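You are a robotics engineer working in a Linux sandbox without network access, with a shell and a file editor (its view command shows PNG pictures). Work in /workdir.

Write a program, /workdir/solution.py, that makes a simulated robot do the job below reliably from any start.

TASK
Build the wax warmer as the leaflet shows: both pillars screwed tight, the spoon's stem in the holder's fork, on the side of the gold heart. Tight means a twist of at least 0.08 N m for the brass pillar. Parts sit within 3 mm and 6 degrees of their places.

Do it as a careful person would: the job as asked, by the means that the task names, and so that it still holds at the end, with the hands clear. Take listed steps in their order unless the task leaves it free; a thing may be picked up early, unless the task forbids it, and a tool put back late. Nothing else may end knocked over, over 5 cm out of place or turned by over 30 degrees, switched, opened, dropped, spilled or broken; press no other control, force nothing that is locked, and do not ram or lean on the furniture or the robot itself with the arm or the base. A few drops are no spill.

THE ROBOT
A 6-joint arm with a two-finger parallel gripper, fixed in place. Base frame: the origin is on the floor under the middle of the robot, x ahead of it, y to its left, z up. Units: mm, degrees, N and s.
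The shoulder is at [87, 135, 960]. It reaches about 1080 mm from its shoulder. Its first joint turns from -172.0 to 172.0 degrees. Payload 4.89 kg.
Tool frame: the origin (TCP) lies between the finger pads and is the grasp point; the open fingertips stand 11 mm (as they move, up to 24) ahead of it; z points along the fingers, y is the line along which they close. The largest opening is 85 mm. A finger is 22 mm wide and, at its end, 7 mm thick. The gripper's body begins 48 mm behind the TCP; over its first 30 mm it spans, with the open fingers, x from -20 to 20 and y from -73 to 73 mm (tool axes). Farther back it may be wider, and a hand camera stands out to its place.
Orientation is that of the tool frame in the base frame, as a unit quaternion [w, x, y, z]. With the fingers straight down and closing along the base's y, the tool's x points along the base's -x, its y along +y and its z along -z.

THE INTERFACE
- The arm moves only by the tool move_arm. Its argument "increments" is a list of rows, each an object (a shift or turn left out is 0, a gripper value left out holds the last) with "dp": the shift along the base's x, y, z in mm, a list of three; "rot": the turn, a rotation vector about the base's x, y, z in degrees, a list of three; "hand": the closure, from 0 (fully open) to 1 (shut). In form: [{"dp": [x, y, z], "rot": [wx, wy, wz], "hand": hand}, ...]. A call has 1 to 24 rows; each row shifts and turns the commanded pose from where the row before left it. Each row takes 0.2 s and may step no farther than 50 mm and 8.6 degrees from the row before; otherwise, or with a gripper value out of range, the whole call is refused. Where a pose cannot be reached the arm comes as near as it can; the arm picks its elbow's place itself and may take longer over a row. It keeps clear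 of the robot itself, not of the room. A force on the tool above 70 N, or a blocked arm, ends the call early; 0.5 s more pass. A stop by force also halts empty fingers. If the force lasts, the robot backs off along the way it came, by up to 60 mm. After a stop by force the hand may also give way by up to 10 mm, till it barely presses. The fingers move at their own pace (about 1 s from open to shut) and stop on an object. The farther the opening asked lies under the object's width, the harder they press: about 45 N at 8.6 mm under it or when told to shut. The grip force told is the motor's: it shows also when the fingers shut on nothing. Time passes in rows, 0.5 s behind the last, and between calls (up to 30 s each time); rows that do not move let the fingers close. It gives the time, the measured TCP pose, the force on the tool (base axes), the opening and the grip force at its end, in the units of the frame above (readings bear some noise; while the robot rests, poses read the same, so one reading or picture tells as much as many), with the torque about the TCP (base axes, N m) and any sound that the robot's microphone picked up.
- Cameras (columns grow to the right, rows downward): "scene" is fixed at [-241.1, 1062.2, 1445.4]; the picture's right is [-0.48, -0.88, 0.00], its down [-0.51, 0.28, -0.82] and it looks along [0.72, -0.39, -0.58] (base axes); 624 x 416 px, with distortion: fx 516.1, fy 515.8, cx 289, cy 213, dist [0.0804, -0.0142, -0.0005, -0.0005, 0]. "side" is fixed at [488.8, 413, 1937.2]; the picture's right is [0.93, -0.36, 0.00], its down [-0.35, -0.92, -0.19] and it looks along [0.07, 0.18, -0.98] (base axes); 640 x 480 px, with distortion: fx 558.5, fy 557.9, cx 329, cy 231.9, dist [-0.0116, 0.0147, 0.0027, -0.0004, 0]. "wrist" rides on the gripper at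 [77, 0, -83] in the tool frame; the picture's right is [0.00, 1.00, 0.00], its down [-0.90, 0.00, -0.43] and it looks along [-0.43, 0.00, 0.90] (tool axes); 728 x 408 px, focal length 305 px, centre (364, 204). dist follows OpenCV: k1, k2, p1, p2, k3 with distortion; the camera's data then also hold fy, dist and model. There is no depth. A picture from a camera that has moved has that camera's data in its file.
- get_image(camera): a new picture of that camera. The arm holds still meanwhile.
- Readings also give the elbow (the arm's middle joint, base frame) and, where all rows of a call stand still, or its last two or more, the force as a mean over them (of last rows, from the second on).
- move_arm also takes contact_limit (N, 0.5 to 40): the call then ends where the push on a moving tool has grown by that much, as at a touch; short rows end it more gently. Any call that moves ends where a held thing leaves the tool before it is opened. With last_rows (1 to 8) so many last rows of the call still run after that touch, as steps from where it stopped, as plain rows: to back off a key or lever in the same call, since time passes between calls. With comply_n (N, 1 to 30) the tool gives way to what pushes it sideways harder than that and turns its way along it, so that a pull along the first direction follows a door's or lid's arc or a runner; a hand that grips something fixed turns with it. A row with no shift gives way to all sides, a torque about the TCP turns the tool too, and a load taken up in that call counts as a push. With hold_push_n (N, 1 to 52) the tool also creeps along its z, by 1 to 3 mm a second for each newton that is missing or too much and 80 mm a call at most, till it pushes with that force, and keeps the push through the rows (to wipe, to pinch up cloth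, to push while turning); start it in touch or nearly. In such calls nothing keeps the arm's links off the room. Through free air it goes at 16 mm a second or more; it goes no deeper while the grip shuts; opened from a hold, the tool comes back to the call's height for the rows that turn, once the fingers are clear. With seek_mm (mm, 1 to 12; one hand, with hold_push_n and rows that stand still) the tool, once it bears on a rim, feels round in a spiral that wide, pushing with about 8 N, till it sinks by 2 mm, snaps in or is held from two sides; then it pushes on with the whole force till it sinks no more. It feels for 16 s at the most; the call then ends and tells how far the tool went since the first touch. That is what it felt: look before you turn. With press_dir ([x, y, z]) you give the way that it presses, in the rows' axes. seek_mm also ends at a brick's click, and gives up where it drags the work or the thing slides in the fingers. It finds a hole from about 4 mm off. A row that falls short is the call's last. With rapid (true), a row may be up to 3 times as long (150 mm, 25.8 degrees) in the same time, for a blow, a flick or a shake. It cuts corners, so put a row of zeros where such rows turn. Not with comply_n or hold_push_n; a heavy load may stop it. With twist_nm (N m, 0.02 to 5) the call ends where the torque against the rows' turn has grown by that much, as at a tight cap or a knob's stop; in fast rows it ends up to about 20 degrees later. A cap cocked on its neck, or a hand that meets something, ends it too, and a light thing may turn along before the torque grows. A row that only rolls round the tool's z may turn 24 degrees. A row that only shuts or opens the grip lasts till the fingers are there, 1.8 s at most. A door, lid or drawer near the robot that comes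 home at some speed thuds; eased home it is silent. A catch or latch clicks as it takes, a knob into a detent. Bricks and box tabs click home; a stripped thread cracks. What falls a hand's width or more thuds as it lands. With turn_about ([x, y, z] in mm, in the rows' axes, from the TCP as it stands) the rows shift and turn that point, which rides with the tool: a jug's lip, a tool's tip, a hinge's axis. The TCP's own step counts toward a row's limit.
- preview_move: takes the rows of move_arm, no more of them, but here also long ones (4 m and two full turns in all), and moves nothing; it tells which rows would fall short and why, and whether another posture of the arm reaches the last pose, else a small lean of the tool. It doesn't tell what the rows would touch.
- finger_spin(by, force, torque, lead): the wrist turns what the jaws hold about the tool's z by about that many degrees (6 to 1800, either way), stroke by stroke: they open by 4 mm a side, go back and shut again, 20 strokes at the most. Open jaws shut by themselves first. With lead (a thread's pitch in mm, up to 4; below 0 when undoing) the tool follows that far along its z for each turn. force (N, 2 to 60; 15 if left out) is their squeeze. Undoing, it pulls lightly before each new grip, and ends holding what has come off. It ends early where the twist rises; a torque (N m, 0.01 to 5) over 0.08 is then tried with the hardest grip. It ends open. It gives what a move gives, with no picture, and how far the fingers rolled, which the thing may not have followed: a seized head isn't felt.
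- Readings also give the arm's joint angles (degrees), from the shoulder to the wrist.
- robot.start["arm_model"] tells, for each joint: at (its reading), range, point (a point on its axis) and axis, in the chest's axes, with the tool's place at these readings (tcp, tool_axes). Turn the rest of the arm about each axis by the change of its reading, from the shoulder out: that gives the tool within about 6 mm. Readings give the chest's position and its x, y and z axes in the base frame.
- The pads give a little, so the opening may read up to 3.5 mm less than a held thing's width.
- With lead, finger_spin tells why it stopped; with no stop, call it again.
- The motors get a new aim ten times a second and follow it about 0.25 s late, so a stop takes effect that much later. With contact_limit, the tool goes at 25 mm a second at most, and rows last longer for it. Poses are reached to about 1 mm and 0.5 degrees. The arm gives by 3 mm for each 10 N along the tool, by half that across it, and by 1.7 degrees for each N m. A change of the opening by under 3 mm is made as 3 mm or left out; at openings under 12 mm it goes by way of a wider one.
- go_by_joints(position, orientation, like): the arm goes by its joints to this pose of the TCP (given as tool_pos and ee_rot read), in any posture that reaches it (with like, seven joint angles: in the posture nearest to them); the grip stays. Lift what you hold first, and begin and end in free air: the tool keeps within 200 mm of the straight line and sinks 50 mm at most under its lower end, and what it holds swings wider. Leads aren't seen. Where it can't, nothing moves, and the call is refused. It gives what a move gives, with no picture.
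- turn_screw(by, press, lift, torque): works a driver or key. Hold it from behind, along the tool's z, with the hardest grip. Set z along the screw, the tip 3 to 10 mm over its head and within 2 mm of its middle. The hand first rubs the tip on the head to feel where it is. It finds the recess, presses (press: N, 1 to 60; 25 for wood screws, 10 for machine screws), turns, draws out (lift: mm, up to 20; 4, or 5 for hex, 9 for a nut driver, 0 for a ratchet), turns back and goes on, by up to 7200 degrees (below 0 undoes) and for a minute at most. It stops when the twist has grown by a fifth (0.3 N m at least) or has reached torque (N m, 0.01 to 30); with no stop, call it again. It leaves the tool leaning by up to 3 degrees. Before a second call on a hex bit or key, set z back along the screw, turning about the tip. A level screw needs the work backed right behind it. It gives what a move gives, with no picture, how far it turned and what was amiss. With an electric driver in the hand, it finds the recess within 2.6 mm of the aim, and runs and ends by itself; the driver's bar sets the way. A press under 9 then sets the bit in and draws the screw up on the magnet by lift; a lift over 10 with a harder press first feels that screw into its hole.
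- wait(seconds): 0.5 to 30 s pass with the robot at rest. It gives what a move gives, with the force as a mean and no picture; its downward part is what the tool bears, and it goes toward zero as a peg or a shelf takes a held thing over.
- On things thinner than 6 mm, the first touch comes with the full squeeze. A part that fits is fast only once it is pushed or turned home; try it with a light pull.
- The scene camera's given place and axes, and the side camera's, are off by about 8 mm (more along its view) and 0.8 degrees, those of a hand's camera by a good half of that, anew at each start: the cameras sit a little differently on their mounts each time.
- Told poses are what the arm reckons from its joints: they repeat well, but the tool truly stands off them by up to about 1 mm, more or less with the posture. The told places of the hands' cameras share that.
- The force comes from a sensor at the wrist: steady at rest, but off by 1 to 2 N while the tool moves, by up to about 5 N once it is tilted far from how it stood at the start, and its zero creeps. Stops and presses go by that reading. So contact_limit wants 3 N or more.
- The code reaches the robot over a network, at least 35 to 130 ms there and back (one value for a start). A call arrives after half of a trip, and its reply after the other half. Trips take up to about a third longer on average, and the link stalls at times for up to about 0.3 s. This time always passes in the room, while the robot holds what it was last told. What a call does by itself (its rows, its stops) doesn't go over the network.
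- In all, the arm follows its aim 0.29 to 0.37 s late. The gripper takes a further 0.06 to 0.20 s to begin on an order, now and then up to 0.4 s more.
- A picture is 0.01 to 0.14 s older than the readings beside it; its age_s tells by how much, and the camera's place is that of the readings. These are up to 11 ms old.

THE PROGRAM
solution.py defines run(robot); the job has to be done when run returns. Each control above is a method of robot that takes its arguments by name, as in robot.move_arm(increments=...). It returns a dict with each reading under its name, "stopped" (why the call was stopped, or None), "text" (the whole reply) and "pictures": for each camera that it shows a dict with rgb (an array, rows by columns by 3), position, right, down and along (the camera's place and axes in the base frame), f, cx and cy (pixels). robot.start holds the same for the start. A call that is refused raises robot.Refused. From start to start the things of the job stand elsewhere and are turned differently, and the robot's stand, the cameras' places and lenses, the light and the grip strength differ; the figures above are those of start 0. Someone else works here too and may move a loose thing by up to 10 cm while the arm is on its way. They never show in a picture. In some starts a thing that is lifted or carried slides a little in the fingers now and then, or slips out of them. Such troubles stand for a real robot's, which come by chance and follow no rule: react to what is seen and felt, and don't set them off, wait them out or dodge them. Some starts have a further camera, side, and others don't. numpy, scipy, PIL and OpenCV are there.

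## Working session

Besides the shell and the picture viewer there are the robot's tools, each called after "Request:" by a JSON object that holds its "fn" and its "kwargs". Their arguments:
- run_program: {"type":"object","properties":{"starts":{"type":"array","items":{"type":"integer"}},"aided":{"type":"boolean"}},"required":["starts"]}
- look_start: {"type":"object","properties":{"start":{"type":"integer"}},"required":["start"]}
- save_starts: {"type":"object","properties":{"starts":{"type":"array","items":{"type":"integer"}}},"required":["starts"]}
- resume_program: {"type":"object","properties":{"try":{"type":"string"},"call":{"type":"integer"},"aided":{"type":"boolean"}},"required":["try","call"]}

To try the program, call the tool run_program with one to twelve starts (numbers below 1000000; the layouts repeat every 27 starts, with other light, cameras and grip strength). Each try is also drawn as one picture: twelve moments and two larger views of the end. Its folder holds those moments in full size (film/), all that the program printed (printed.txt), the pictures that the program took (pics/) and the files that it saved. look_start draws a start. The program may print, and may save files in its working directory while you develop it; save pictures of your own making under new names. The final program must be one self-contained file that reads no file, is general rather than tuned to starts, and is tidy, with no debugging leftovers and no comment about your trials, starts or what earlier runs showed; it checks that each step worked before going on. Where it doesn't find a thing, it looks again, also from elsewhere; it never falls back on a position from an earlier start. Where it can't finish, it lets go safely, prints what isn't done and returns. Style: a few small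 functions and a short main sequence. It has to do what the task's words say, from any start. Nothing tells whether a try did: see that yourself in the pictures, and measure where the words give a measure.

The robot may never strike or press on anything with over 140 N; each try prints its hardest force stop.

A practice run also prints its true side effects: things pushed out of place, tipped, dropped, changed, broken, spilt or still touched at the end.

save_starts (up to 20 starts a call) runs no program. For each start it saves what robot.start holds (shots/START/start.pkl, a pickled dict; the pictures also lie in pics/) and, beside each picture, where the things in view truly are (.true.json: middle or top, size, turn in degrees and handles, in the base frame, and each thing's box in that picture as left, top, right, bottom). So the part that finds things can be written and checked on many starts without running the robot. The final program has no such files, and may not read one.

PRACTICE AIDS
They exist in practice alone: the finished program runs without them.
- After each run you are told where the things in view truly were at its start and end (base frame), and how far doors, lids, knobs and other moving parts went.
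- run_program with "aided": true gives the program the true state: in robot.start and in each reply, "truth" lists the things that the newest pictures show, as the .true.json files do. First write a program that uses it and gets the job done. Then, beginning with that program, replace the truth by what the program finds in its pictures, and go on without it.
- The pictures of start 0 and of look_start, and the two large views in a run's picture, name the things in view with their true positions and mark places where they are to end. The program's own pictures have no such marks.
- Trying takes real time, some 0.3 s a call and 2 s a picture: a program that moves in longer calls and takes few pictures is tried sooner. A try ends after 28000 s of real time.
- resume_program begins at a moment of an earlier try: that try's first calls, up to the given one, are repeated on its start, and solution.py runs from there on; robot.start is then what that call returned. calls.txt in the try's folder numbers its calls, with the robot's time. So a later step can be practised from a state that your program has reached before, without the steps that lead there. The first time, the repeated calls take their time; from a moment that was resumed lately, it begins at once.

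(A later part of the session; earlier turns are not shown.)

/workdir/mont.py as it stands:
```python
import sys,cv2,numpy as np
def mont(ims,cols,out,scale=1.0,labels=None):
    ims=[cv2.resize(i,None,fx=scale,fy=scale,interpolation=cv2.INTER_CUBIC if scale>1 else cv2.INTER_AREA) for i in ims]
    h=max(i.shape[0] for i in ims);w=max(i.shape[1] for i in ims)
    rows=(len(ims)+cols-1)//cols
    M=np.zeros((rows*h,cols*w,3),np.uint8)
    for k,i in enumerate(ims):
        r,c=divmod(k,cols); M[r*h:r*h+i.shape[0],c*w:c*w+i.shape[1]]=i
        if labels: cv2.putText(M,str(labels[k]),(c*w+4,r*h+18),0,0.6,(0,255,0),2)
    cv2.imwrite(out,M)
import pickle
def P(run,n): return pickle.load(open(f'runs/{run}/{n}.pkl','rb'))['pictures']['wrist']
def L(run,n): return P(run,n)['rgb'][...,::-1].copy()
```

Request:
{"fn": "run_program", "kwargs": {"starts": [20], "aided": true}}

```text
start 20: the program ran to its end; ended at 71 s after 59 calls; force stops 0; side effects: none; picture: runs/011_start20/film.png
truly, at the start (base frame, mm): tea light middle [386.0, 696.0, 767.0], turned 112.0 degrees; brass spoon holder middle [663.0, 418.0, 765.0], turned -46.0 degrees; copper melting spoon middle [838.0, 340.0, 763.0], turned 36.0 degrees; brass pillar middle [479.0, 754.0, 769.0], turned -12.0 degrees; brass pillar middle [638.0, 728.0, 760.0], turned -99.0 degrees; iron warmer base middle [597.0, 583.0, 772.0], turned -45.0 degrees; wax warmer board middle [597.0, 583.0, 762.0], turned -45.0 degrees
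truly, at the end (base frame, mm): tea light middle [386.0, 696.0, 767.0], turned 112.0 degrees; brass spoon holder middle [663.0, 418.0, 765.0], turned -46.0 degrees; copper melting spoon middle [838.0, 340.0, 763.0], turned 36.0 degrees; brass pillar middle [479.0, 754.0, 769.0], turned -12.0 degrees; brass pillar middle [638.0, 728.0, 760.0], turned -99.0 degrees; glitter jar middle [864.0, 588.0, 806.0], turned -45.0 degrees; paint bottle middle [949.0, 566.0, 828.0], turned -45.0 degrees; gel pen middle [1037.0, 496.0, 826.0], turned -46.0 degrees; gel pen middle [1040.0, 521.0, 826.0], turned -46.0 degrees; gel pen middle [1067.0, 477.0, 826.0], turned -44.0 degrees; pen cup middle [1064.0, 506.0, 805.0], turned -45.0 degrees; ink dauber middle [841.0, 673.0, 809.0], turned -45.0 degrees; tool carousel turntable middle [926.0, 651.0, 800.0], turned to -0.0 degrees (shut 0.0, open 360.0); gel pen middle [1061.0, 534.0, 826.0], turned -44.0 degrees; tape runner middle [1088.0, 398.0, 766.0], turned 35.0 degrees; wax warmer board middle [597.0, 583.0, 762.0], turned -45.0 degrees
truly, parts that move: tool carousel turntable turns from 0 (shut) to 360 (open) degrees: -0 at the start, -0 to -0 on the way, -0 at the end
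```

```bash
cd /workdir; python3 -c "
from mont import *
import glob,os
r=sorted(os.listdir('runs'))[-1]
n=sorted(os.path.basename(f)[:-4] for f in glob.glob(f'runs/{r}/*.pkl')); print(n)
mont([L(r,x) for x in n],4,'v/a.png',0.62,n)
"
```

```text
['cal0', 'cal1', 'cal2', 'cal3', 'cal4', 'first', 'holder3_0', 'holder3_1', 'light0_0', 'light0_1', 'pillar1_0', 'pillar1_1', 'pillar2_0', 'pillar2_1', 'spoon4_0', 'spoon4_1', 'survey0', 'survey1', 'survey2']
```

View /workdir/v/a.png

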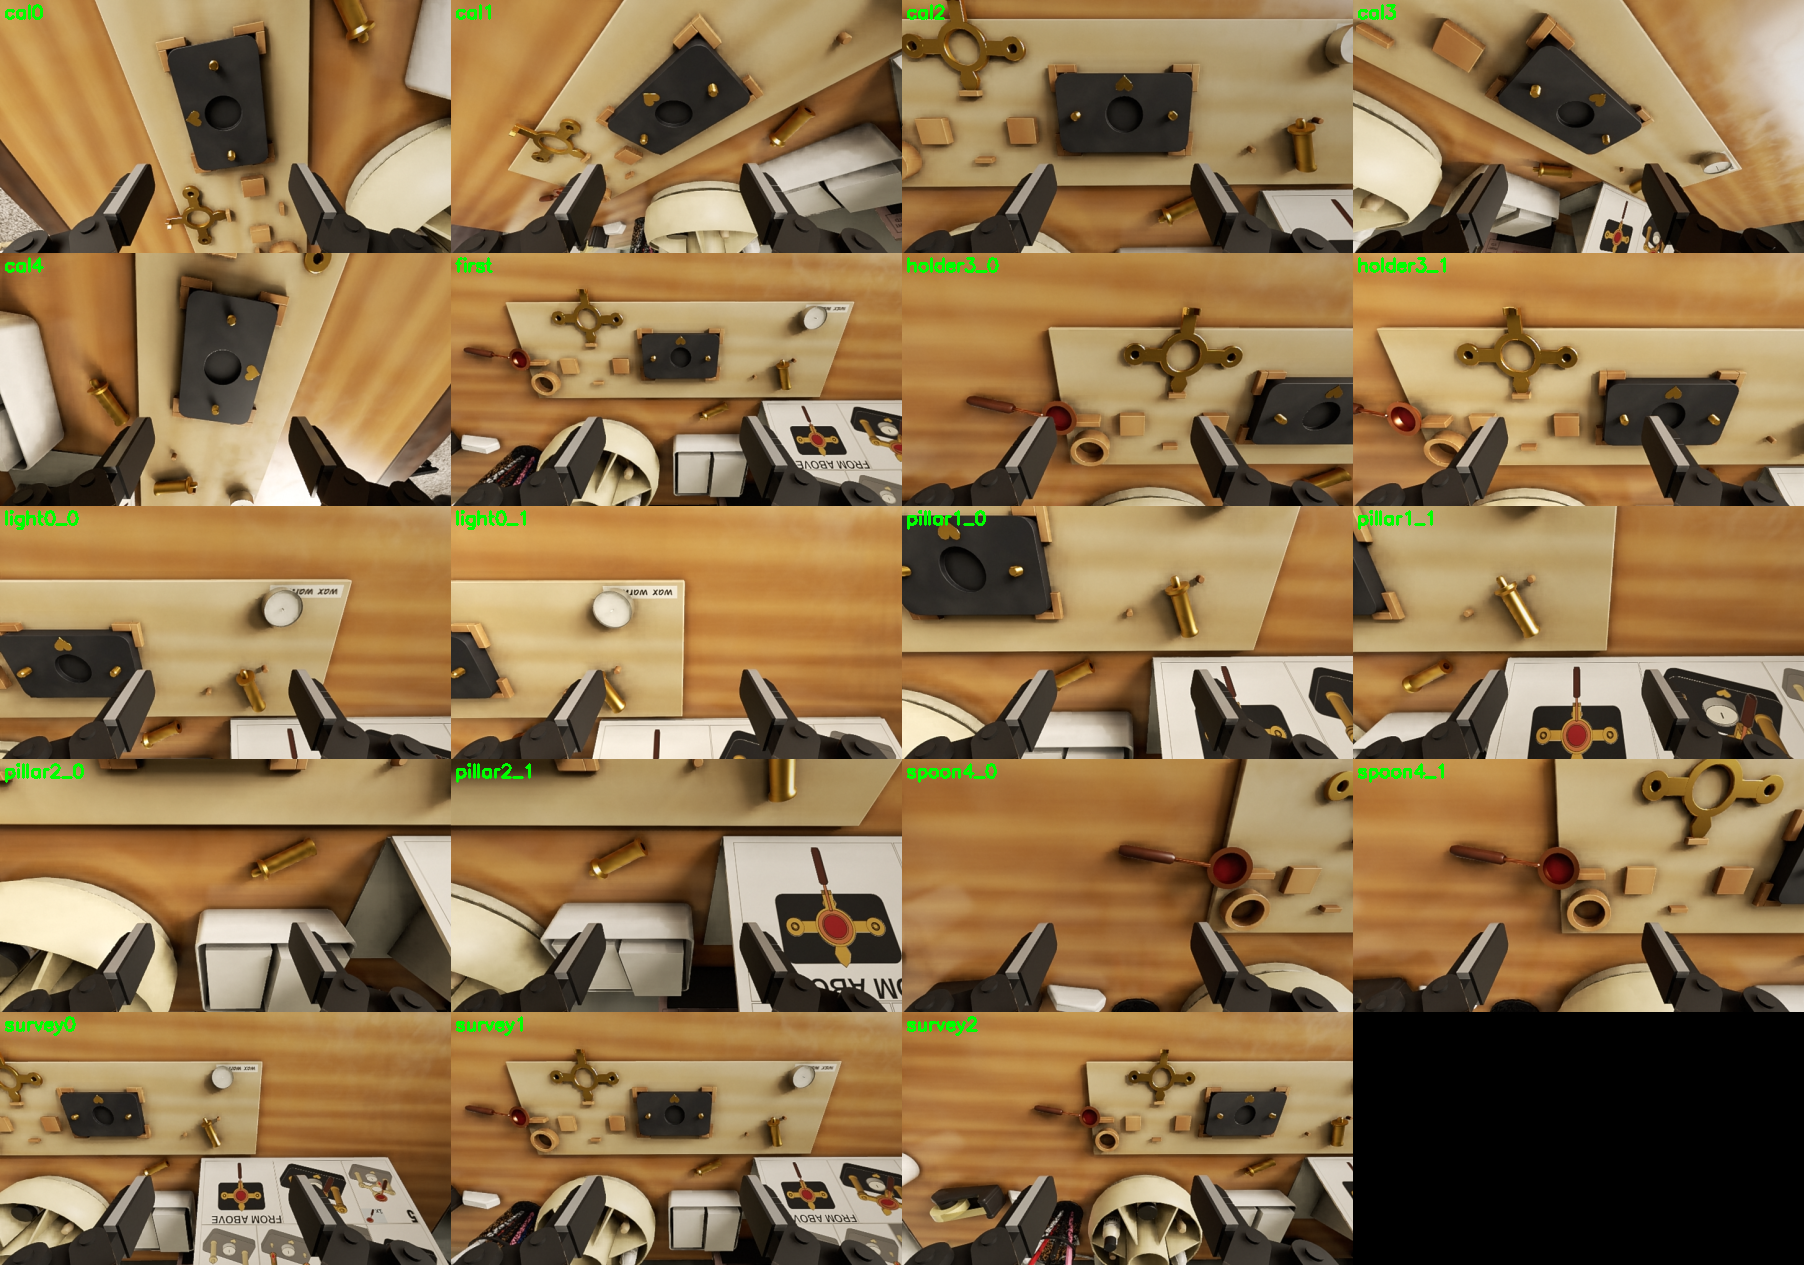

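Request:
{"fn": "run_program", "kwargs": {"starts": [0,1,3,5,7,9,10,11,12,13,15,16], "aided": true}}

```text
start 0: the program ran to its end; ended at 74 s after 59 calls; force stops 0; side effects: none; picture: runs/012_start0/film.png
truly, at the start (base frame, mm): tea light middle [402.0, 832.0, 763.0], turned 124.0 degrees; brass spoon holder middle [762.0, 514.0, 773.0], turned -45.0 degrees; copper melting spoon middle [849.0, 373.0, 763.0], turned 28.0 degrees; brass pillar middle [539.0, 742.0, 769.0], turned 19.0 degrees; brass pillar middle [525.0, 819.0, 769.0], turned -19.0 degrees
truly, at the end (base frame, mm): tea light middle [402.0, 832.0, 763.0], turned 124.0 degrees; brass spoon holder middle [762.0, 514.0, 773.0], turned -45.0 degrees; copper melting spoon middle [849.0, 373.0, 763.0], turned 28.0 degrees; brass pillar middle [539.0, 742.0, 769.0], turned 19.0 degrees; brass pillar middle [525.0, 819.0, 769.0], turned -19.0 degrees; glitter jar middle [899.0, 624.0, 806.0], turned -45.0 degrees; paint bottle middle [984.0, 601.0, 828.0], turned -45.0 degrees; gel pen middle [1072.0, 531.0, 826.0], turned -46.0 degrees; wax warmer board middle [633.0, 619.0, 762.0], turned -45.0 degrees; iron warmer base middle [633.0, 619.0, 772.0], turned -45.0 degrees; gel pen middle [1075.0, 556.0, 826.0], turned -46.0 degrees; ink dauber middle [877.0, 709.0, 809.0], turned -45.0 degrees; gel pen middle [1103.0, 512.0, 826.0], turned -44.0 degrees; tool carousel turntable middle [962.0, 686.0, 800.0], turned to -0.0 degrees (shut 0.0, open 360.0); pen cup middle [1100.0, 541.0, 805.0], turned -45.0 degrees; tool carousel middle [962.0, 686.0, 757.0], turned -45.0 degrees
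truly, parts that move: desk middle drawer slides from 0 (shut) to 330 (open) mm: 0 at the start, 0 to 0 on the way, 0 at the end; tool carousel turntable turns from 0 (shut) to 360 (open) degrees: -0 at the start, -0 to -0 on the way, -0 at the end

start 1: the program ran to its end; ended at 68 s after 59 calls; force stops 0; side effects: none; picture: runs/012_start1/film.png
truly, at the start (base frame, mm): tea light middle [659.0, 471.0, 767.0], turned 174.0 degrees; brass spoon holder middle [833.0, 444.0, 773.0], turned -45.0 degrees; copper melting spoon middle [940.0, 314.0, 763.0], turned 56.0 degrees; brass pillar middle [617.0, 614.0, 769.0], turned 110.0 degrees; brass pillar middle [574.0, 552.0, 768.0], turned -146.0 degrees
truly, at the end (base frame, mm): tea light middle [659.0, 471.0, 767.0], turned 174.0 degrees; brass spoon holder middle [833.0, 444.0, 773.0], turned -45.0 degrees; copper melting spoon middle [940.0, 314.0, 763.0], turned 56.0 degrees; brass pillar middle [617.0, 614.0, 769.0], turned 110.0 degrees; brass pillar middle [574.0, 552.0, 768.0], turned -146.0 degrees; glitter jar middle [970.0, 553.0, 806.0], turned -45.0 degrees; paint bottle middle [1055.0, 530.0, 828.0], turned -45.0 degrees; gel pen middle [1143.0, 461.0, 826.0], turned -46.0 degrees; gel pen middle [1146.0, 486.0, 826.0], turned -46.0 degrees; gel pen middle [1174.0, 441.0, 826.0], turned -44.0 degrees; ink dauber middle [947.0, 638.0, 809.0], turned -45.0 degrees; wax warmer board middle [704.0, 548.0, 762.0], turned -45.0 degrees; iron warmer base middle [704.0, 548.0, 772.0], turned -45.0 degrees; tool carousel turntable middle [1032.0, 615.0, 800.0], turned to -0.0 degrees (shut 0.0, open 360.0); pen cup middle [1170.0, 470.0, 805.0], turned -45.0 degrees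; gel pen middle [1167.0, 499.0, 826.0], turned -44.0 degrees
truly, parts that move: desk middle drawer slides from 0 (shut) to 330 (open) mm: 0 at the start, 0 to 0 on the way, 0 at the end; tool carousel turntable turns from 0 (shut) to 360 (open) degrees: -0 at the start, -0 to -0 on the way, -0 at the end; desk top right drawer slides from 0 (shut) to 330 (open) mm: 0 at the start, 0 to 0 on the way, 0 at the end

start 3: the program ran to its end; ended at 79 s after 59 calls; force stops 0; side effects: none; picture: runs/012_start3/film.png
truly, at the start (base frame, mm): tea light middle [425.0, 722.0, 767.0], turned -135.0 degrees; brass spoon holder middle [656.0, 479.0, 773.0], turned -45.0 degrees; copper melting spoon middle [791.0, 369.0, 757.0], turned 117.0 degrees; brass pillar middle [350.0, 663.0, 769.0], turned -30.0 degrees; brass pillar middle [407.0, 669.0, 769.0], turned 77.0 degrees
truly, at the end (base frame, mm): tea light middle [425.0, 722.0, 767.0], turned -135.0 degrees; brass spoon holder middle [656.0, 479.0, 773.0], turned -45.0 degrees; copper melting spoon middle [791.0, 369.0, 757.0], turned 117.0 degrees; brass pillar middle [350.0, 663.0, 769.0], turned -30.0 degrees; brass pillar middle [407.0, 669.0, 769.0], turned 77.0 degrees; glitter jar middle [793.0, 588.0, 806.0], turned -45.0 degrees; paint bottle middle [878.0, 566.0, 828.0], turned -45.0 degrees; gel pen middle [966.0, 496.0, 826.0], turned -46.0 degrees; gel pen middle [969.0, 521.0, 826.0], turned -46.0 degrees; gel pen middle [997.0, 477.0, 826.0], turned -44.0 degrees; tool carousel turntable middle [856.0, 651.0, 800.0], turned to -0.0 degrees (shut 0.0, open 360.0); pen cup middle [993.0, 506.0, 805.0], turned -45.0 degrees; gel pen middle [990.0, 534.0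, 826.0], turned -44.0 degrees; ink dauber middle [771.0, 673.0, 809.0], turned -45.0 degrees; tool carousel middle [856.0, 651.0, 757.0], turned -45.0 degrees; gel pen middle [1018.0, 490.0, 826.0], turned -46.0 degrees
truly, parts that move: tool carousel turntable turns from 0 (shut) to 360 (open) degrees: -0 at the start, -0 to -0 on the way, -0 at the end; desk top left drawer slides from 0 (shut) to 330 (open) mm: 0 at the start, 0 to 0 on the way, 0 at the end

start 5: the program ran to its end; ended at 69 s after 59 calls; force stops 0; side effects: none; picture: runs/012_start5/film.png
truly, at the start (base frame, mm): tea light middle [604.0, 652.0, 764.0], turned 16.0 degrees; brass spoon holder middle [742.0, 429.0, 773.0], turned 74.0 degrees; copper melting spoon middle [801.0, 278.0, 762.0], turned 107.0 degrees; brass pillar middle [563.0, 352.0, 760.0], turned 61.0 degrees; brass pillar middle [485.0, 593.0, 769.0], turned 179.0 degrees; iron warmer base middle [598.0, 513.0, 772.0], turned -45.0 degrees; wax warmer board middle [598.0, 513.0, 762.0], turned -45.0 degrees; desk middle drawer middle [546.0, 458.0, 641.0], slid to 0.0 (shut 0.0, open 330.0)
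truly, at the end (base frame, mm): tea light middle [604.0, 652.0, 764.0], turned 16.0 degrees; brass spoon holder middle [742.0, 429.0, 773.0], turned 74.0 degrees; copper melting spoon middle [801.0, 278.0, 762.0], turned 107.0 degrees; brass pillar middle [563.0, 352.0, 760.0], turned 61.0 degrees; brass pillar middle [485.0, 593.0, 769.0], turned 179.0 degrees; glitter jar middle [864.0, 518.0, 806.0], turned -45.0 degrees; paint bottle middle [949.0, 495.0, 828.0], turned -45.0 degrees; wax warmer board middle [598.0, 513.0, 762.0], turned -45.0 degrees; iron warmer base middle [598.0, 513.0, 772.0], turned -45.0 degrees; gel pen middle [1037.0, 425.0, 826.0], turned -46.0 degrees; ink dauber middle [841.0, 603.0, 809.0], turned -45.0 degrees; gel pen middle [1040.0, 450.0, 826.0], turned -46.0 degrees; tool carousel turntable middle [926.0, 580.0, 800.0], turned to -0.0 degrees (shut 0.0, open 360.0); gel pen middle [1067.0, 406.0, 826.0], turned -44.0 degrees; tool carousel middle [926.0, 580.0, 757.0], turned -45.0 degrees; pen cup middle [1064.0, 435.0, 805.0], turned -45.0 degrees
truly, parts that move: desk middle drawer slides from 0 (shut) to 330 (open) mm: 0 at the start, 0 to 0 on the way, 0 at the end; tool carousel turntable turns from 0 (shut) to 360 (open) degrees: -0 at the start, -0 to -0 on the way, -0 at the end; desk top right drawer slides from 0 (shut) to 330 (open) mm: 0 at the start, 0 to 0 on the way, 0 at the end

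start 7: the program ran to its end; ended at 68 s after 59 calls; force stops 0; side effects: none; picture: runs/012_start7/film.png
truly, at the start (base frame, mm): tea light middle [480.0, 733.0, 767.0], turned -170.0 degrees; brass spoon holder middle [833.0, 444.0, 773.0], turned -45.0 degrees; copper melting spoon middle [893.0, 331.0, 764.0], turned 107.0 degrees; brass pillar middle [576.0, 744.0, 769.0], turned -57.0 degrees; brass pillar middle [496.0, 633.0, 768.0], turned -179.0 degrees
truly, at the end (base frame, mm): tea light middle [480.0, 733.0, 767.0], turned -170.0 degrees; brass spoon holder middle [833.0, 444.0, 773.0], turned -45.0 degrees; copper melting spoon middle [893.0, 331.0, 764.0], turned 107.0 degrees; brass pillar middle [576.0, 744.0, 769.0], turned -57.0 degrees; brass pillar middle [496.0, 633.0, 768.0], turned -179.0 degrees; glitter jar middle [970.0, 553.0, 806.0], turned -45.0 degrees; paint bottle middle [1055.0, 530.0, 828.0], turned -45.0 degrees; wax warmer board middle [704.0, 548.0, 762.0], turned -45.0 degrees; iron warmer base middle [704.0, 548.0, 772.0], turned -45.0 degrees; ink dauber middle [947.0, 638.0, 809.0], turned -45.0 degrees; tool carousel turntable middle [1032.0, 615.0, 800.0], turned to -0.0 degrees (shut 0.0, open 360.0); gel pen middle [1143.0, 461.0, 826.0], turned -46.0 degrees; gel pen middle [1146.0, 486.0, 826.0], turned -46.0 degrees; tool carousel middle [1032.0, 615.0, 757.0], turned -45.0 degrees; gel pen middle [1174.0, 441.0, 826.0], turned -44.0 degrees; pen cup middle [1170.0, 470.0, 805.0], turned -45.0 degrees
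truly, parts that move: desk middle drawer slides from 0 (shut) to 330 (open) mm: 0 at the start, 0 to 0 on the way, 0 at the end; tool carousel turntable turns from 0 (shut) to 360 (open) degrees: -0 at the start, -0 to -0 on the way, -0 at the end; desk top left drawer slides from 0 (shut) to 330 (open) mm: 0 at the start, 0 to 0 on the way, 0 at the end

start 9: the program ran to its end; ended at 75 s after 59 calls; force stops 0; side effects: none; picture: runs/012_start9/film.png
truly, at the start (base frame, mm): tea light middle [355.0, 773.0, 765.0], turned 92.0 degrees; brass spoon holder middle [632.0, 384.0, 768.0], turned 24.0 degrees; copper melting spoon middle [801.0, 338.0, 757.0], turned 133.0 degrees; brass pillar middle [477.0, 511.0, 768.0], turned -151.0 degrees; brass pillar middle [419.0, 585.0, 769.0], turned -14.0 degrees
truly, at the end (base frame, mm): tea light middle [355.0, 773.0, 765.0], turned 92.0 degrees; brass spoon holder middle [632.0, 384.0, 768.0], turned 24.0 degrees; copper melting spoon middle [801.0, 338.0, 757.0], turned 133.0 degrees; brass pillar middle [477.0, 511.0, 768.0], turned -151.0 degrees; brass pillar middle [419.0, 585.0, 769.0], turned -14.0 degrees; glitter jar middle [829.0, 553.0, 806.0], turned -45.0 degrees; paint bottle middle [914.0, 531.0, 828.0], turned -45.0 degrees; gel pen middle [1001.0, 461.0, 826.0], turned -46.0 degrees; gel pen middle [1004.0, 486.0, 826.0], turned -46.0 degrees; ink dauber middle [806.0, 638.0, 809.0], turned -45.0 degrees; tool carousel turntable middle [891.0, 616.0, 800.0], turned to -0.0 degrees (shut 0.0, open 360.0); gel pen middle [1032.0, 442.0, 826.0], turned -44.0 degrees; tool carousel middle [891.0, 616.0, 757.0], turned -45.0 degrees; pen cup middle [1029.0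, 471.0, 805.0], turned -45.0 degrees; wax warmer board middle [562.0, 548.0, 762.0], turned -45.0 degrees; gel pen middle [1025.0, 499.0, 826.0], turned -44.0 degrees
truly, parts that move: tool carousel turntable turns from 0 (shut) to 360 (open) degrees: -0 at the start, -0 to -0 on the way, -0 at the end; desk middle drawer slides from 0 (shut) to 330 (open) mm: 0 at the start, 0 to 0 on the way, 0 at the end; desk top left drawer slides from 0 (shut) to 330 (open) mm: 0 at the start, 0 to 0 on the way, 0 at the end

start 10: the program ran to its end; ended at 72 s after 56 calls; force stops 0; side effects: none; picture: runs/012_start10/film.png
truly, at the start (base frame, mm): tea light middle [355.0, 822.0, 767.0], turned -137.0 degrees; brass spoon holder middle [691.0, 585.0, 773.0], turned -45.0 degrees; copper melting spoon middle [752.0, 455.0, 761.0], turned -81.0 degrees; brass pillar middle [370.0, 677.0, 760.0], turned 62.0 degrees; brass pillar middle [402.0, 953.0, 767.0], turned 88.0 degrees
truly, at the end (base frame, mm): tea light middle [355.0, 822.0, 767.0], turned -137.0 degrees; brass spoon holder middle [691.0, 585.0, 773.0], turned -45.0 degrees; copper melting spoon middle [752.0, 455.0, 761.0], turned -81.0 degrees; brass pillar middle [370.0, 677.0, 760.0], turned 62.0 degrees; brass pillar middle [402.0, 953.0, 767.0], turned 88.0 degrees; glitter jar middle [829.0, 694.0, 806.0], turned -45.0 degrees; paint bottle middle [914.0, 672.0, 828.0], turned -45.0 degrees; wax warmer board middle [562.0, 689.0, 762.0], turned -45.0 degrees; iron warmer base middle [562.0, 689.0, 772.0], turned -45.0 degrees; ink dauber middle [806.0, 779.0, 809.0], turned -45.0 degrees; gel pen middle [1001.0, 602.0, 826.0], turned -46.0 degrees; tool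 carousel turntable middle [891.0, 757.0, 800.0], turned to -0.0 degrees (shut 0.0, open 360.0); gel pen middle [1004.0, 627.0, 826.0], turned -46.0 degrees; tool carousel middle [891.0, 757.0, 757.0], turned -45.0 degrees; gel pen middle [1032.0, 583.0, 826.0], turned -44.0 degrees; pen cup middle [1029.0, 612.0, 805.0], turned -45.0 degrees
truly, parts that move: tool carousel turntable turns from 0 (shut) to 360 (open) degrees: -0 at the start, -0 to -0 on the way, -0 at the end
no view

start 11: the program ran to its end; ended at 73 s after 59 calls; force stops 0; side effects: none; picture: runs/012_start11/film.png
truly, at the start (base frame, mm): tea light middle [483.0, 569.0, 767.0], turned 15.0 degrees; brass spoon holder middle [649.0, 475.0, 771.0], turned 101.0 degrees; copper melting spoon middle [752.0, 404.0, 767.0], turned -54.0 degrees; brass pillar middle [422.0, 734.0, 769.0], turned 47.0 degrees; brass pillar middle [310.0, 641.0, 760.0], turned -128.0 degrees
truly, at the end (base frame, mm): tea light middle [483.0, 569.0, 767.0], turned 15.0 degrees; brass spoon holder middle [649.0, 475.0, 771.0], turned 101.0 degrees; copper melting spoon middle [752.0, 404.0, 767.0], turned -54.0 degrees; brass pillar middle [422.0, 734.0, 769.0], turned 47.0 degrees; brass pillar middle [310.0, 641.0, 760.0], turned -128.0 degrees; glitter jar middle [828.0, 624.0, 806.0], turned -45.0 degrees; paint bottle middle [913.0, 601.0, 828.0], turned -45.0 degrees; wax warmer board middle [562.0, 619.0, 762.0], turned -45.0 degrees; iron warmer base middle [562.0, 619.0, 772.0], turned -45.0 degrees; ink dauber middle [806.0, 709.0, 809.0], turned -45.0 degrees; tool carousel turntable middle [891.0, 686.0, 800.0], turned to -0.0 degrees (shut 0.0, open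 360.0); gel pen middle [1001.0, 532.0, 826.0], turned -46.0 degrees; gel pen middle [1004.0, 557.0, 826.0], turned -46.0 degrees; tool carousel middle [891.0, 686.0, 757.0], turned -45.0 degrees; gel pen middle [1032.0, 513.0, 826.0], turned -44.0 degrees; pen cup middle [1029.0, 541.0, 805.0], turned -45.0 degrees
truly, parts that move: tool carousel turntable turns from 0 (shut) to 360 (open) degrees: -0 at the start, -0 to -0 on the way, -0 at the end; desk top left drawer slides from 0 (shut) to 330 (open) mm: 0 at the start, 0 to 0 on the way, 0 at the end; desk top right drawer slides from 0 (shut) to 330 (open) mm: 0 at the start, 0 to 0 on the way, 0 at the end

start 12: the program ran to its end; ended at 71 s after 59 calls; force stops 0; side effects: none; picture: runs/012_start12/film.png
truly, at the start (base frame, mm): tea light middle [281.0, 797.0, 767.0], turned 149.0 degrees; brass spoon holder middle [545.0, 435.0, 771.0], turned -163.0 degrees; copper melting spoon middle [674.0, 355.0, 762.0], turned 93.0 degrees; brass pillar middle [529.0, 727.0, 760.0], turned 27.0 degrees; brass pillar middle [341.0, 778.0, 769.0], turned 12.0 degrees
truly, at the end (base frame, mm): tea light middle [281.0, 797.0, 767.0], turned 149.0 degrees; brass spoon holder middle [545.0, 435.0, 771.0], turned -163.0 degrees; copper melting spoon middle [674.0, 355.0, 762.0], turned 93.0 degrees; brass pillar middle [529.0, 727.0, 760.0], turned 27.0 degrees; brass pillar middle [341.0, 778.0, 769.0], turned 12.0 degrees; glitter jar middle [723.0, 588.0, 806.0], turned -45.0 degrees; paint bottle middle [808.0, 566.0, 828.0], turned -45.0 degrees; gel pen middle [895.0, 496.0, 826.0], turned -46.0 degrees; wax warmer board middle [456.0, 583.0, 762.0], turned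 -45.0 degrees; iron warmer base middle [456.0, 583.0, 772.0], turned -45.0 degrees; ink dauber middle [700.0, 673.0, 809.0], turned -45.0 degrees; gel pen middle [898.0, 521.0, 826.0], turned -46.0 degrees; tool carousel turntable middle [785.0, 651.0, 800.0], turned to -0.0 degrees (shut 0.0, open 360.0); gel pen middle [926.0, 477.0, 826.0], turned -44.0 degrees; tool carousel middle [785.0, 651.0, 757.0], turned -45.0 degrees; pen cup middle [923.0, 506.0, 805.0], turned -45.0 degrees
truly, parts that move: tool carousel turntable turns from 0 (shut) to 360 (open) degrees: -0 at the start, -0 to -0 on the way, -0 at the end

start 13: the program ran to its end; ended at 71 s after 59 calls; force stops 0; side effects: none; picture: runs/012_start13/film.png
truly, at the start (base frame, mm): tea light middle [559.0, 569.0, 767.0], turned -129.0 degrees; brass spoon holder middle [710.0, 521.0, 773.0], turned -91.0 degrees; copper melting spoon middle [853.0, 448.0, 760.0], turned 176.0 degrees; brass pillar middle [423.0, 859.0, 769.0], turned 130.0 degrees; brass pillar middle [476.0, 584.0, 760.0], turned 67.0 degrees
truly, at the end (base frame, mm): tea light middle [559.0, 569.0, 767.0], turned -129.0 degrees; brass spoon holder middle [710.0, 521.0, 773.0], turned -91.0 degrees; copper melting spoon middle [853.0, 448.0, 760.0], turned 176.0 degrees; brass pillar middle [423.0, 859.0, 769.0], turned 130.0 degrees; brass pillar middle [476.0, 584.0, 760.0], turned 67.0 degrees; glitter jar middle [864.0, 659.0, 806.0], turned -45.0 degrees; paint bottle middle [949.0, 636.0, 828.0], turned -45.0 degrees; gel pen middle [1037.0, 567.0, 826.0], turned -46.0 degrees; gel pen middle [1040.0, 592.0, 826.0], turned -46.0 degrees; ink dauber middle [841.0, 744.0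, 809.0], turned -45.0 degrees; gel pen middle [1067.0, 548.0, 826.0], turned -44.0 degrees; tool carousel turntable middle [926.0, 721.0, 800.0], turned to -0.0 degrees (shut 0.0, open 360.0); pen cup middle [1064.0, 576.0, 805.0], turned -45.0 degrees; gel pen middle [1061.0, 605.0, 826.0], turned -44.0 degrees; tool carousel middle [926.0, 721.0, 757.0], turned -45.0 degrees; wax warmer board middle [598.0, 654.0, 762.0], turned -45.0 degrees
truly, parts that move: desk middle drawer slides from 0 (shut) to 330 (open) mm: 0 at the start, 0 to 0 on the way, 0 at the end; tool carousel turntable turns from 0 (shut) to 360 (open) degrees: -0 at the start, -0 to -0 on the way, -0 at the end

start 15: the program ran to its end; ended at 74 s after 59 calls; force stops 0; side effects: none; picture: runs/012_start15/film.png
truly, at the start (base frame, mm): tea light middle [289.0, 829.0, 767.0], turned -45.0 degrees; brass spoon holder middle [656.0, 550.0, 773.0], turned -45.0 degrees; copper melting spoon middle [784.0, 456.0, 760.0], turned -83.0 degrees; brass pillar middle [515.0, 525.0, 766.0], turned 176.0 degrees; brass pillar middle [370.0, 879.0, 769.0], turned 88.0 degrees
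truly, at the end (base frame, mm): tea light middle [289.0, 829.0, 767.0], turned -45.0 degrees; brass spoon holder middle [656.0, 550.0, 773.0], turned -45.0 degrees; copper melting spoon middle [784.0, 456.0, 760.0], turned -83.0 degrees; brass pillar middle [515.0, 525.0, 766.0], turned 176.0 degrees; brass pillar middle [370.0, 879.0, 769.0], turned 88.0 degrees; glitter jar middle [793.0, 659.0, 806.0], turned -45.0 degrees; paint bottle middle [878.0, 636.0, 828.0], turned -45.0 degrees; gel pen middle [966.0, 567.0, 826.0], turned -46.0 degrees; gel pen middle [969.0, 592.0, 826.0], turned -46.0 degrees; ink dauber middle [771.0, 744.0, 809.0], turned -45.0 degrees; tool carousel turntable middle [856.0, 721.0, 800.0], turned to -0.0 degrees (shut 0.0, open 360.0); gel pen middle [997.0, 548.0, 826.0], turned -44.0 degrees; tool carousel middle [856.0, 721.0, 757.0], turned -45.0 degrees; pen cup middle [993.0, 576.0, 805.0], turned -45.0 degrees; gel pen middle [990.0, 605.0, 826.0], turned -44.0 degrees; ink dauber middle [941.0, 698.0, 809.0], turned -45.0 degrees
truly, parts that move: tool carousel turntable turns from 0 (shut) to 360 (open) degrees: -0 at the start, -0 to -0 on the way, -0 at the end; desk bottom left drawer slides from 0 (shut) to 330 (open) mm: 0 at the start, 0 to 0 on the way, 0 at the end

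start 16: the program ran to its end; ended at 70 s after 59 calls; force stops 0; side effects: none; picture: runs/012_start16/film.png
truly, at the start (base frame, mm): tea light middle [611.0, 789.0, 764.0], turned 50.0 degrees; brass spoon holder middle [667.0, 524.0, 771.0], turned 98.0 degrees; copper melting spoon middle [791.0, 446.0, 757.0], turned -70.0 degrees; brass pillar middle [375.0, 829.0, 769.0], turned -6.0 degrees; brass pillar middle [427.0, 632.0, 760.0], turned -142.0 degrees
truly, at the end (base frame, mm): tea light middle [611.0, 789.0, 764.0], turned 50.0 degrees; brass spoon holder middle [667.0, 524.0, 771.0], turned 98.0 degrees; copper melting spoon middle [791.0, 446.0, 757.0], turned -70.0 degrees; brass pillar middle [375.0, 829.0, 769.0], turned -6.0 degrees; brass pillar middle [427.0, 632.0, 760.0], turned -142.0 degrees; glitter jar middle [828.0, 695.0, 806.0], turned -45.0 degrees; paint bottle middle [913.0, 672.0, 828.0], turned -45.0 degrees; gel pen middle [1001.0, 602.0, 826.0], turned -46.0 degrees; gel pen middle [1004.0, 627.0, 826.0], turned -46.0 degrees; gel pen middle [1032.0, 583.0, 826.0], turned -44.0 degrees; ink dauber middle [806.0, 780.0, 809.0], turned -45.0 degrees; wax warmer board middle [562.0, 690.0, 762.0], turned -45.0 degrees; iron warmer base middle [562.0, 690.0, 772.0], turned -45.0 degrees; tool carousel turntable middle [891.0, 757.0, 800.0], turned to -0.0 degrees (shut 0.0, open 360.0); pen cup middle [1029.0, 612.0, 805.0], turned -45.0 degrees; gel pen middle [1025.0, 641.0, 826.0], turned -44.0 degrees
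truly, parts that move: desk middle drawer slides from 0 (shut) to 330 (open) mm: 0 at the start, 0 to 0 on the way, 0 at the end; tool carousel turntable turns from 0 (shut) to 360 (open) degrees: -0 at the start, -0 to -0 on the way, -0 at the end
```

```bash
cd /workdir; ls; echo ------; cat src/a_head.py; echo ------; cat src/c_arm.py; echo ------; cat src/x_dev.py
```

```text
g1.py
g2.py
g3.py
g4.py
geo.py
lib_explore.py
mont.py
pics
runs
shots
solution.py
src
start0
v
------
import cv2
import numpy as np
from scipy.ndimage import gaussian_filter1d, map_coordinates
from scipy.optimize import least_squares
from scipy.spatial.transform import Rotation

X, Y, Z = np.eye(3)


class Trouble(Exception):
    """A step did not go as it should have."""


# ---------------------------------------------------------------- poses (4 x 4, mm and degrees)

def pose(at=(0, 0, 0), turn=(0, 0, 0)):
    """The pose with this origin and rotation vector; both may be stacks."""
    turn = np.asarray(turn, float)
    T = np.tile(np.eye(4), turn.shape[:-1] + (1, 1))
    T[..., :3, :3] = Rotation.from_rotvec(turn, degrees=True).as_matrix()
    T[..., :3, 3] = at
    return T


def turn(axis, angle):
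    return pose(turn=np.multiply.outer(angle, axis))


def turn_of(T):
    return Rotation.from_matrix(T[..., :3, :3]).as_rotvec(degrees=True)


def frame(at, z, x):
    """The pose whose z axis is z and whose x axis is nearest to x."""
    return pose(at, Rotation.align_vectors([z, x], [Z, X], [np.inf, 1])[0].as_rotvec(degrees=True))


def apply(T, points):
    return np.asarray(points, float) @ np.swapaxes(T[..., :3, :3], -1, -2) + T[..., None, :3, 3]


def spot(T, point=(0, 0, 0)):
    return T[..., :3, :3] @ np.asarray(point, float) + T[..., :3, 3]


def raised(T, height):
    return pose(height * Z) @ T


def angle(a, b):
    return np.degrees(np.arccos(np.clip(np.sum(a * b, -1), -1, 1)))


inv, norm = np.linalg.inv, np.linalg.norm
DOWN = turn(Y, 180)  # the tool's attitude with the fingers down and the camera towards -x


------
# ---------------------------------------------------------------- the arm

class Kinematics:
    """The arm's joints, from the model that the robot gives of itself."""

    def __init__(self, start):
        model = start["arm_model"]
        self.live = [i for i, axis in enumerate(model["axis"]) if np.any(axis)]
        self.rest, self.range, self.axes, points = (
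            np.array(model[key])[self.live] for key in ("at", "range", "axis", "point"))
        self.points = points + start["chest position"]
        self.tool = frame(np.add(model["tcp"], start["chest position"]),
                          model["tool_axes"][2], model["tool_axes"][0])

    def forward(self, joints):
        """Tool poses, and each joint's point and axis, for a stack of joint angles."""
        T, points, axes = np.eye(4), [], []
        for point, axis, change in zip(self.points, self.axes, (joints - self.rest).T):
            T = T @ pose(point) @ turn(axis, change) @ pose(-point)
            points.append(spot(T, point))
            axes.append(T[:, :3, :3] @ axis)
        return T @ self.tool, np.stack(points, 1), np.stack(axes, 1)

    def inverse(self, goals):
        """Joint angles for a stack of tool poses, and which of them lie well within reach."""
        goals = np.asarray(goals)
        bearing = lambda T: np.degrees(np.arctan2(T[..., 1, 3], T[..., 0, 3]))
        joints = np.tile([0.0, 45, 70, 110, 90, 0], (len(goals), 1))
        joints[:, 0] = bearing(goals) - 7
        for step in range(25):
            T, points, axes = self.forward(joints)
            if step == 0:
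                side = np.swapaxes(T[:, :3, :3], 1, 2) @ goals[:, :3, :3]
                joints[:, 5] = np.degrees(np.arctan2(side[:, 1, 0] - side[:, 0, 1], side[:, 0, 0] + side[:, 1, 1]))
                continue
            error = np.c_[spot(goals) - spot(T), 200 * np.radians(turn_of(goals @ inv(T)))]
            J = np.concatenate([np.cross(axes, spot(T)[:, None] - points), 200 * axes], 2)
            change = np.linalg.solve(J @ np.swapaxes(J, 1, 2) + 25 * np.eye(6), J @ error[..., None])
            joints += np.clip(np.degrees(change[..., 0]), -20, 20)
            joints[:, 2] = np.maximum(joints[:, 2], 8)
        joints[:, 5] = (joints[:, 5] + 180) % 360 - 180
        inside = (joints > self.range[:, 0] + [5, 5, 14, 5, 5, 5]) & (joints < self.range[:, 1] - 5)
        return joints, (norm(error, axis=1) < 0.5) & inside.all(1) & (np.abs(joints[:, 4] - 90) < 68)


class Arm:
    """Moves the tool, and keeps its commanded pose (aim) and the last readings."""

    def __init__(self, robot):
        self.robot, self.kin = robot, Kinematics(robot.start)
        self.note(robot.start, lost=True)

    def note(self, reply, lost=False):
        w, x, y, z = reply["ee_rot"]
        self.reply = reply
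        self.tool = pose(reply["tool_pos"], Rotation.from_quat([x, y, z, w]).as_rotvec(degrees=True))
        self.opening = reply["opening"]
        if lost:
            self.aim = self.tool

    def follow(self, path, opening=None, **options):
        """Runs through these poses, one to a row; False if the arm stopped or fell short."""
        for first in range(0, len(path), 24):
            rows = []
            for T in path[first:first + 24]:
                rows.append({"dp": (spot(T) - spot(self.aim)).tolist(), "rot": turn_of(T @ inv(self.aim)).tolist()})
                self.aim = T
            if opening is not None:
                rows[0]["hand"] = float(np.clip(1 - opening / 85, 0, 1))
            reply = self.robot.move_arm(increments=rows, **options)
            halted = bool(reply["stopped"]) or any(key.startswith("out of reach") for key in reply)
            self.note(reply, lost=halted)
            if halted:
                return False
        return True

    def line(self, goal, step=30, **options):
        shift, swing = spot(goal) - spot(self.aim), turn_of(goal @ inv(self.aim))
        count = int(np.ceil(max(norm(shift) / step, norm(swing) / 6, 1)))
        parts = np.arange(1, count + 1)[:, None] / count
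        path = pose(turn=parts * swing) @ self.aim
        path[:, :3, 3] = spot(self.aim) + parts * shift
        return self.follow(path, **options)

    def route(self, start, goal):
        """Poses from start to goal with the joints turning evenly, never below the straight line."""
        (first, last), _ = self.kin.inverse([start, goal])
        for count in range(2, 200):
            parts = np.linspace(0, 1, count)[:, None]
            path = self.kin.forward(first + parts * (last - first))[0]
            path[:, 2, 3] = np.maximum(path[:, 2, 3], np.linspace(start[2, 3], goal[2, 3], count))
            path[0], path[-1] = start, goal
            if (norm(np.diff(spot(path), axis=0), axis=1).max() < 35
                    and norm(turn_of(path[1:] @ inv(path[:-1])), axis=1).max() < 8):
                return path[1:]
        raise Trouble("there is no way to that pose")

    def grip(self, opening):
        self.follow([self.aim], opening=opening)
        return self.opening

    def settle(self):
        self.note(self.robot.wait(seconds=0.5))


------
import pickle
np.set_printoptions(precision=2,suppress=True,linewidth=170)
def brief(o):
    return ' | '.join(l for l in o['text'].split('\n') if not l.startswith(('chest','elbow','joints allow','ee_rot','joint angles')))
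def pic(a,name,cam='wrist'):
    o=a.robot.get_image(camera=cam); o['aim']=a.aim; o['tool']=a.tool; o['opening']=a.opening
    pickle.dump(o,open(f'{name}.pkl','wb')); return o
def tr(o,name): return [(t['centre'],t['yaw'],t['tilt']) for t in o.get('truth',[]) if t['name']==name]
```

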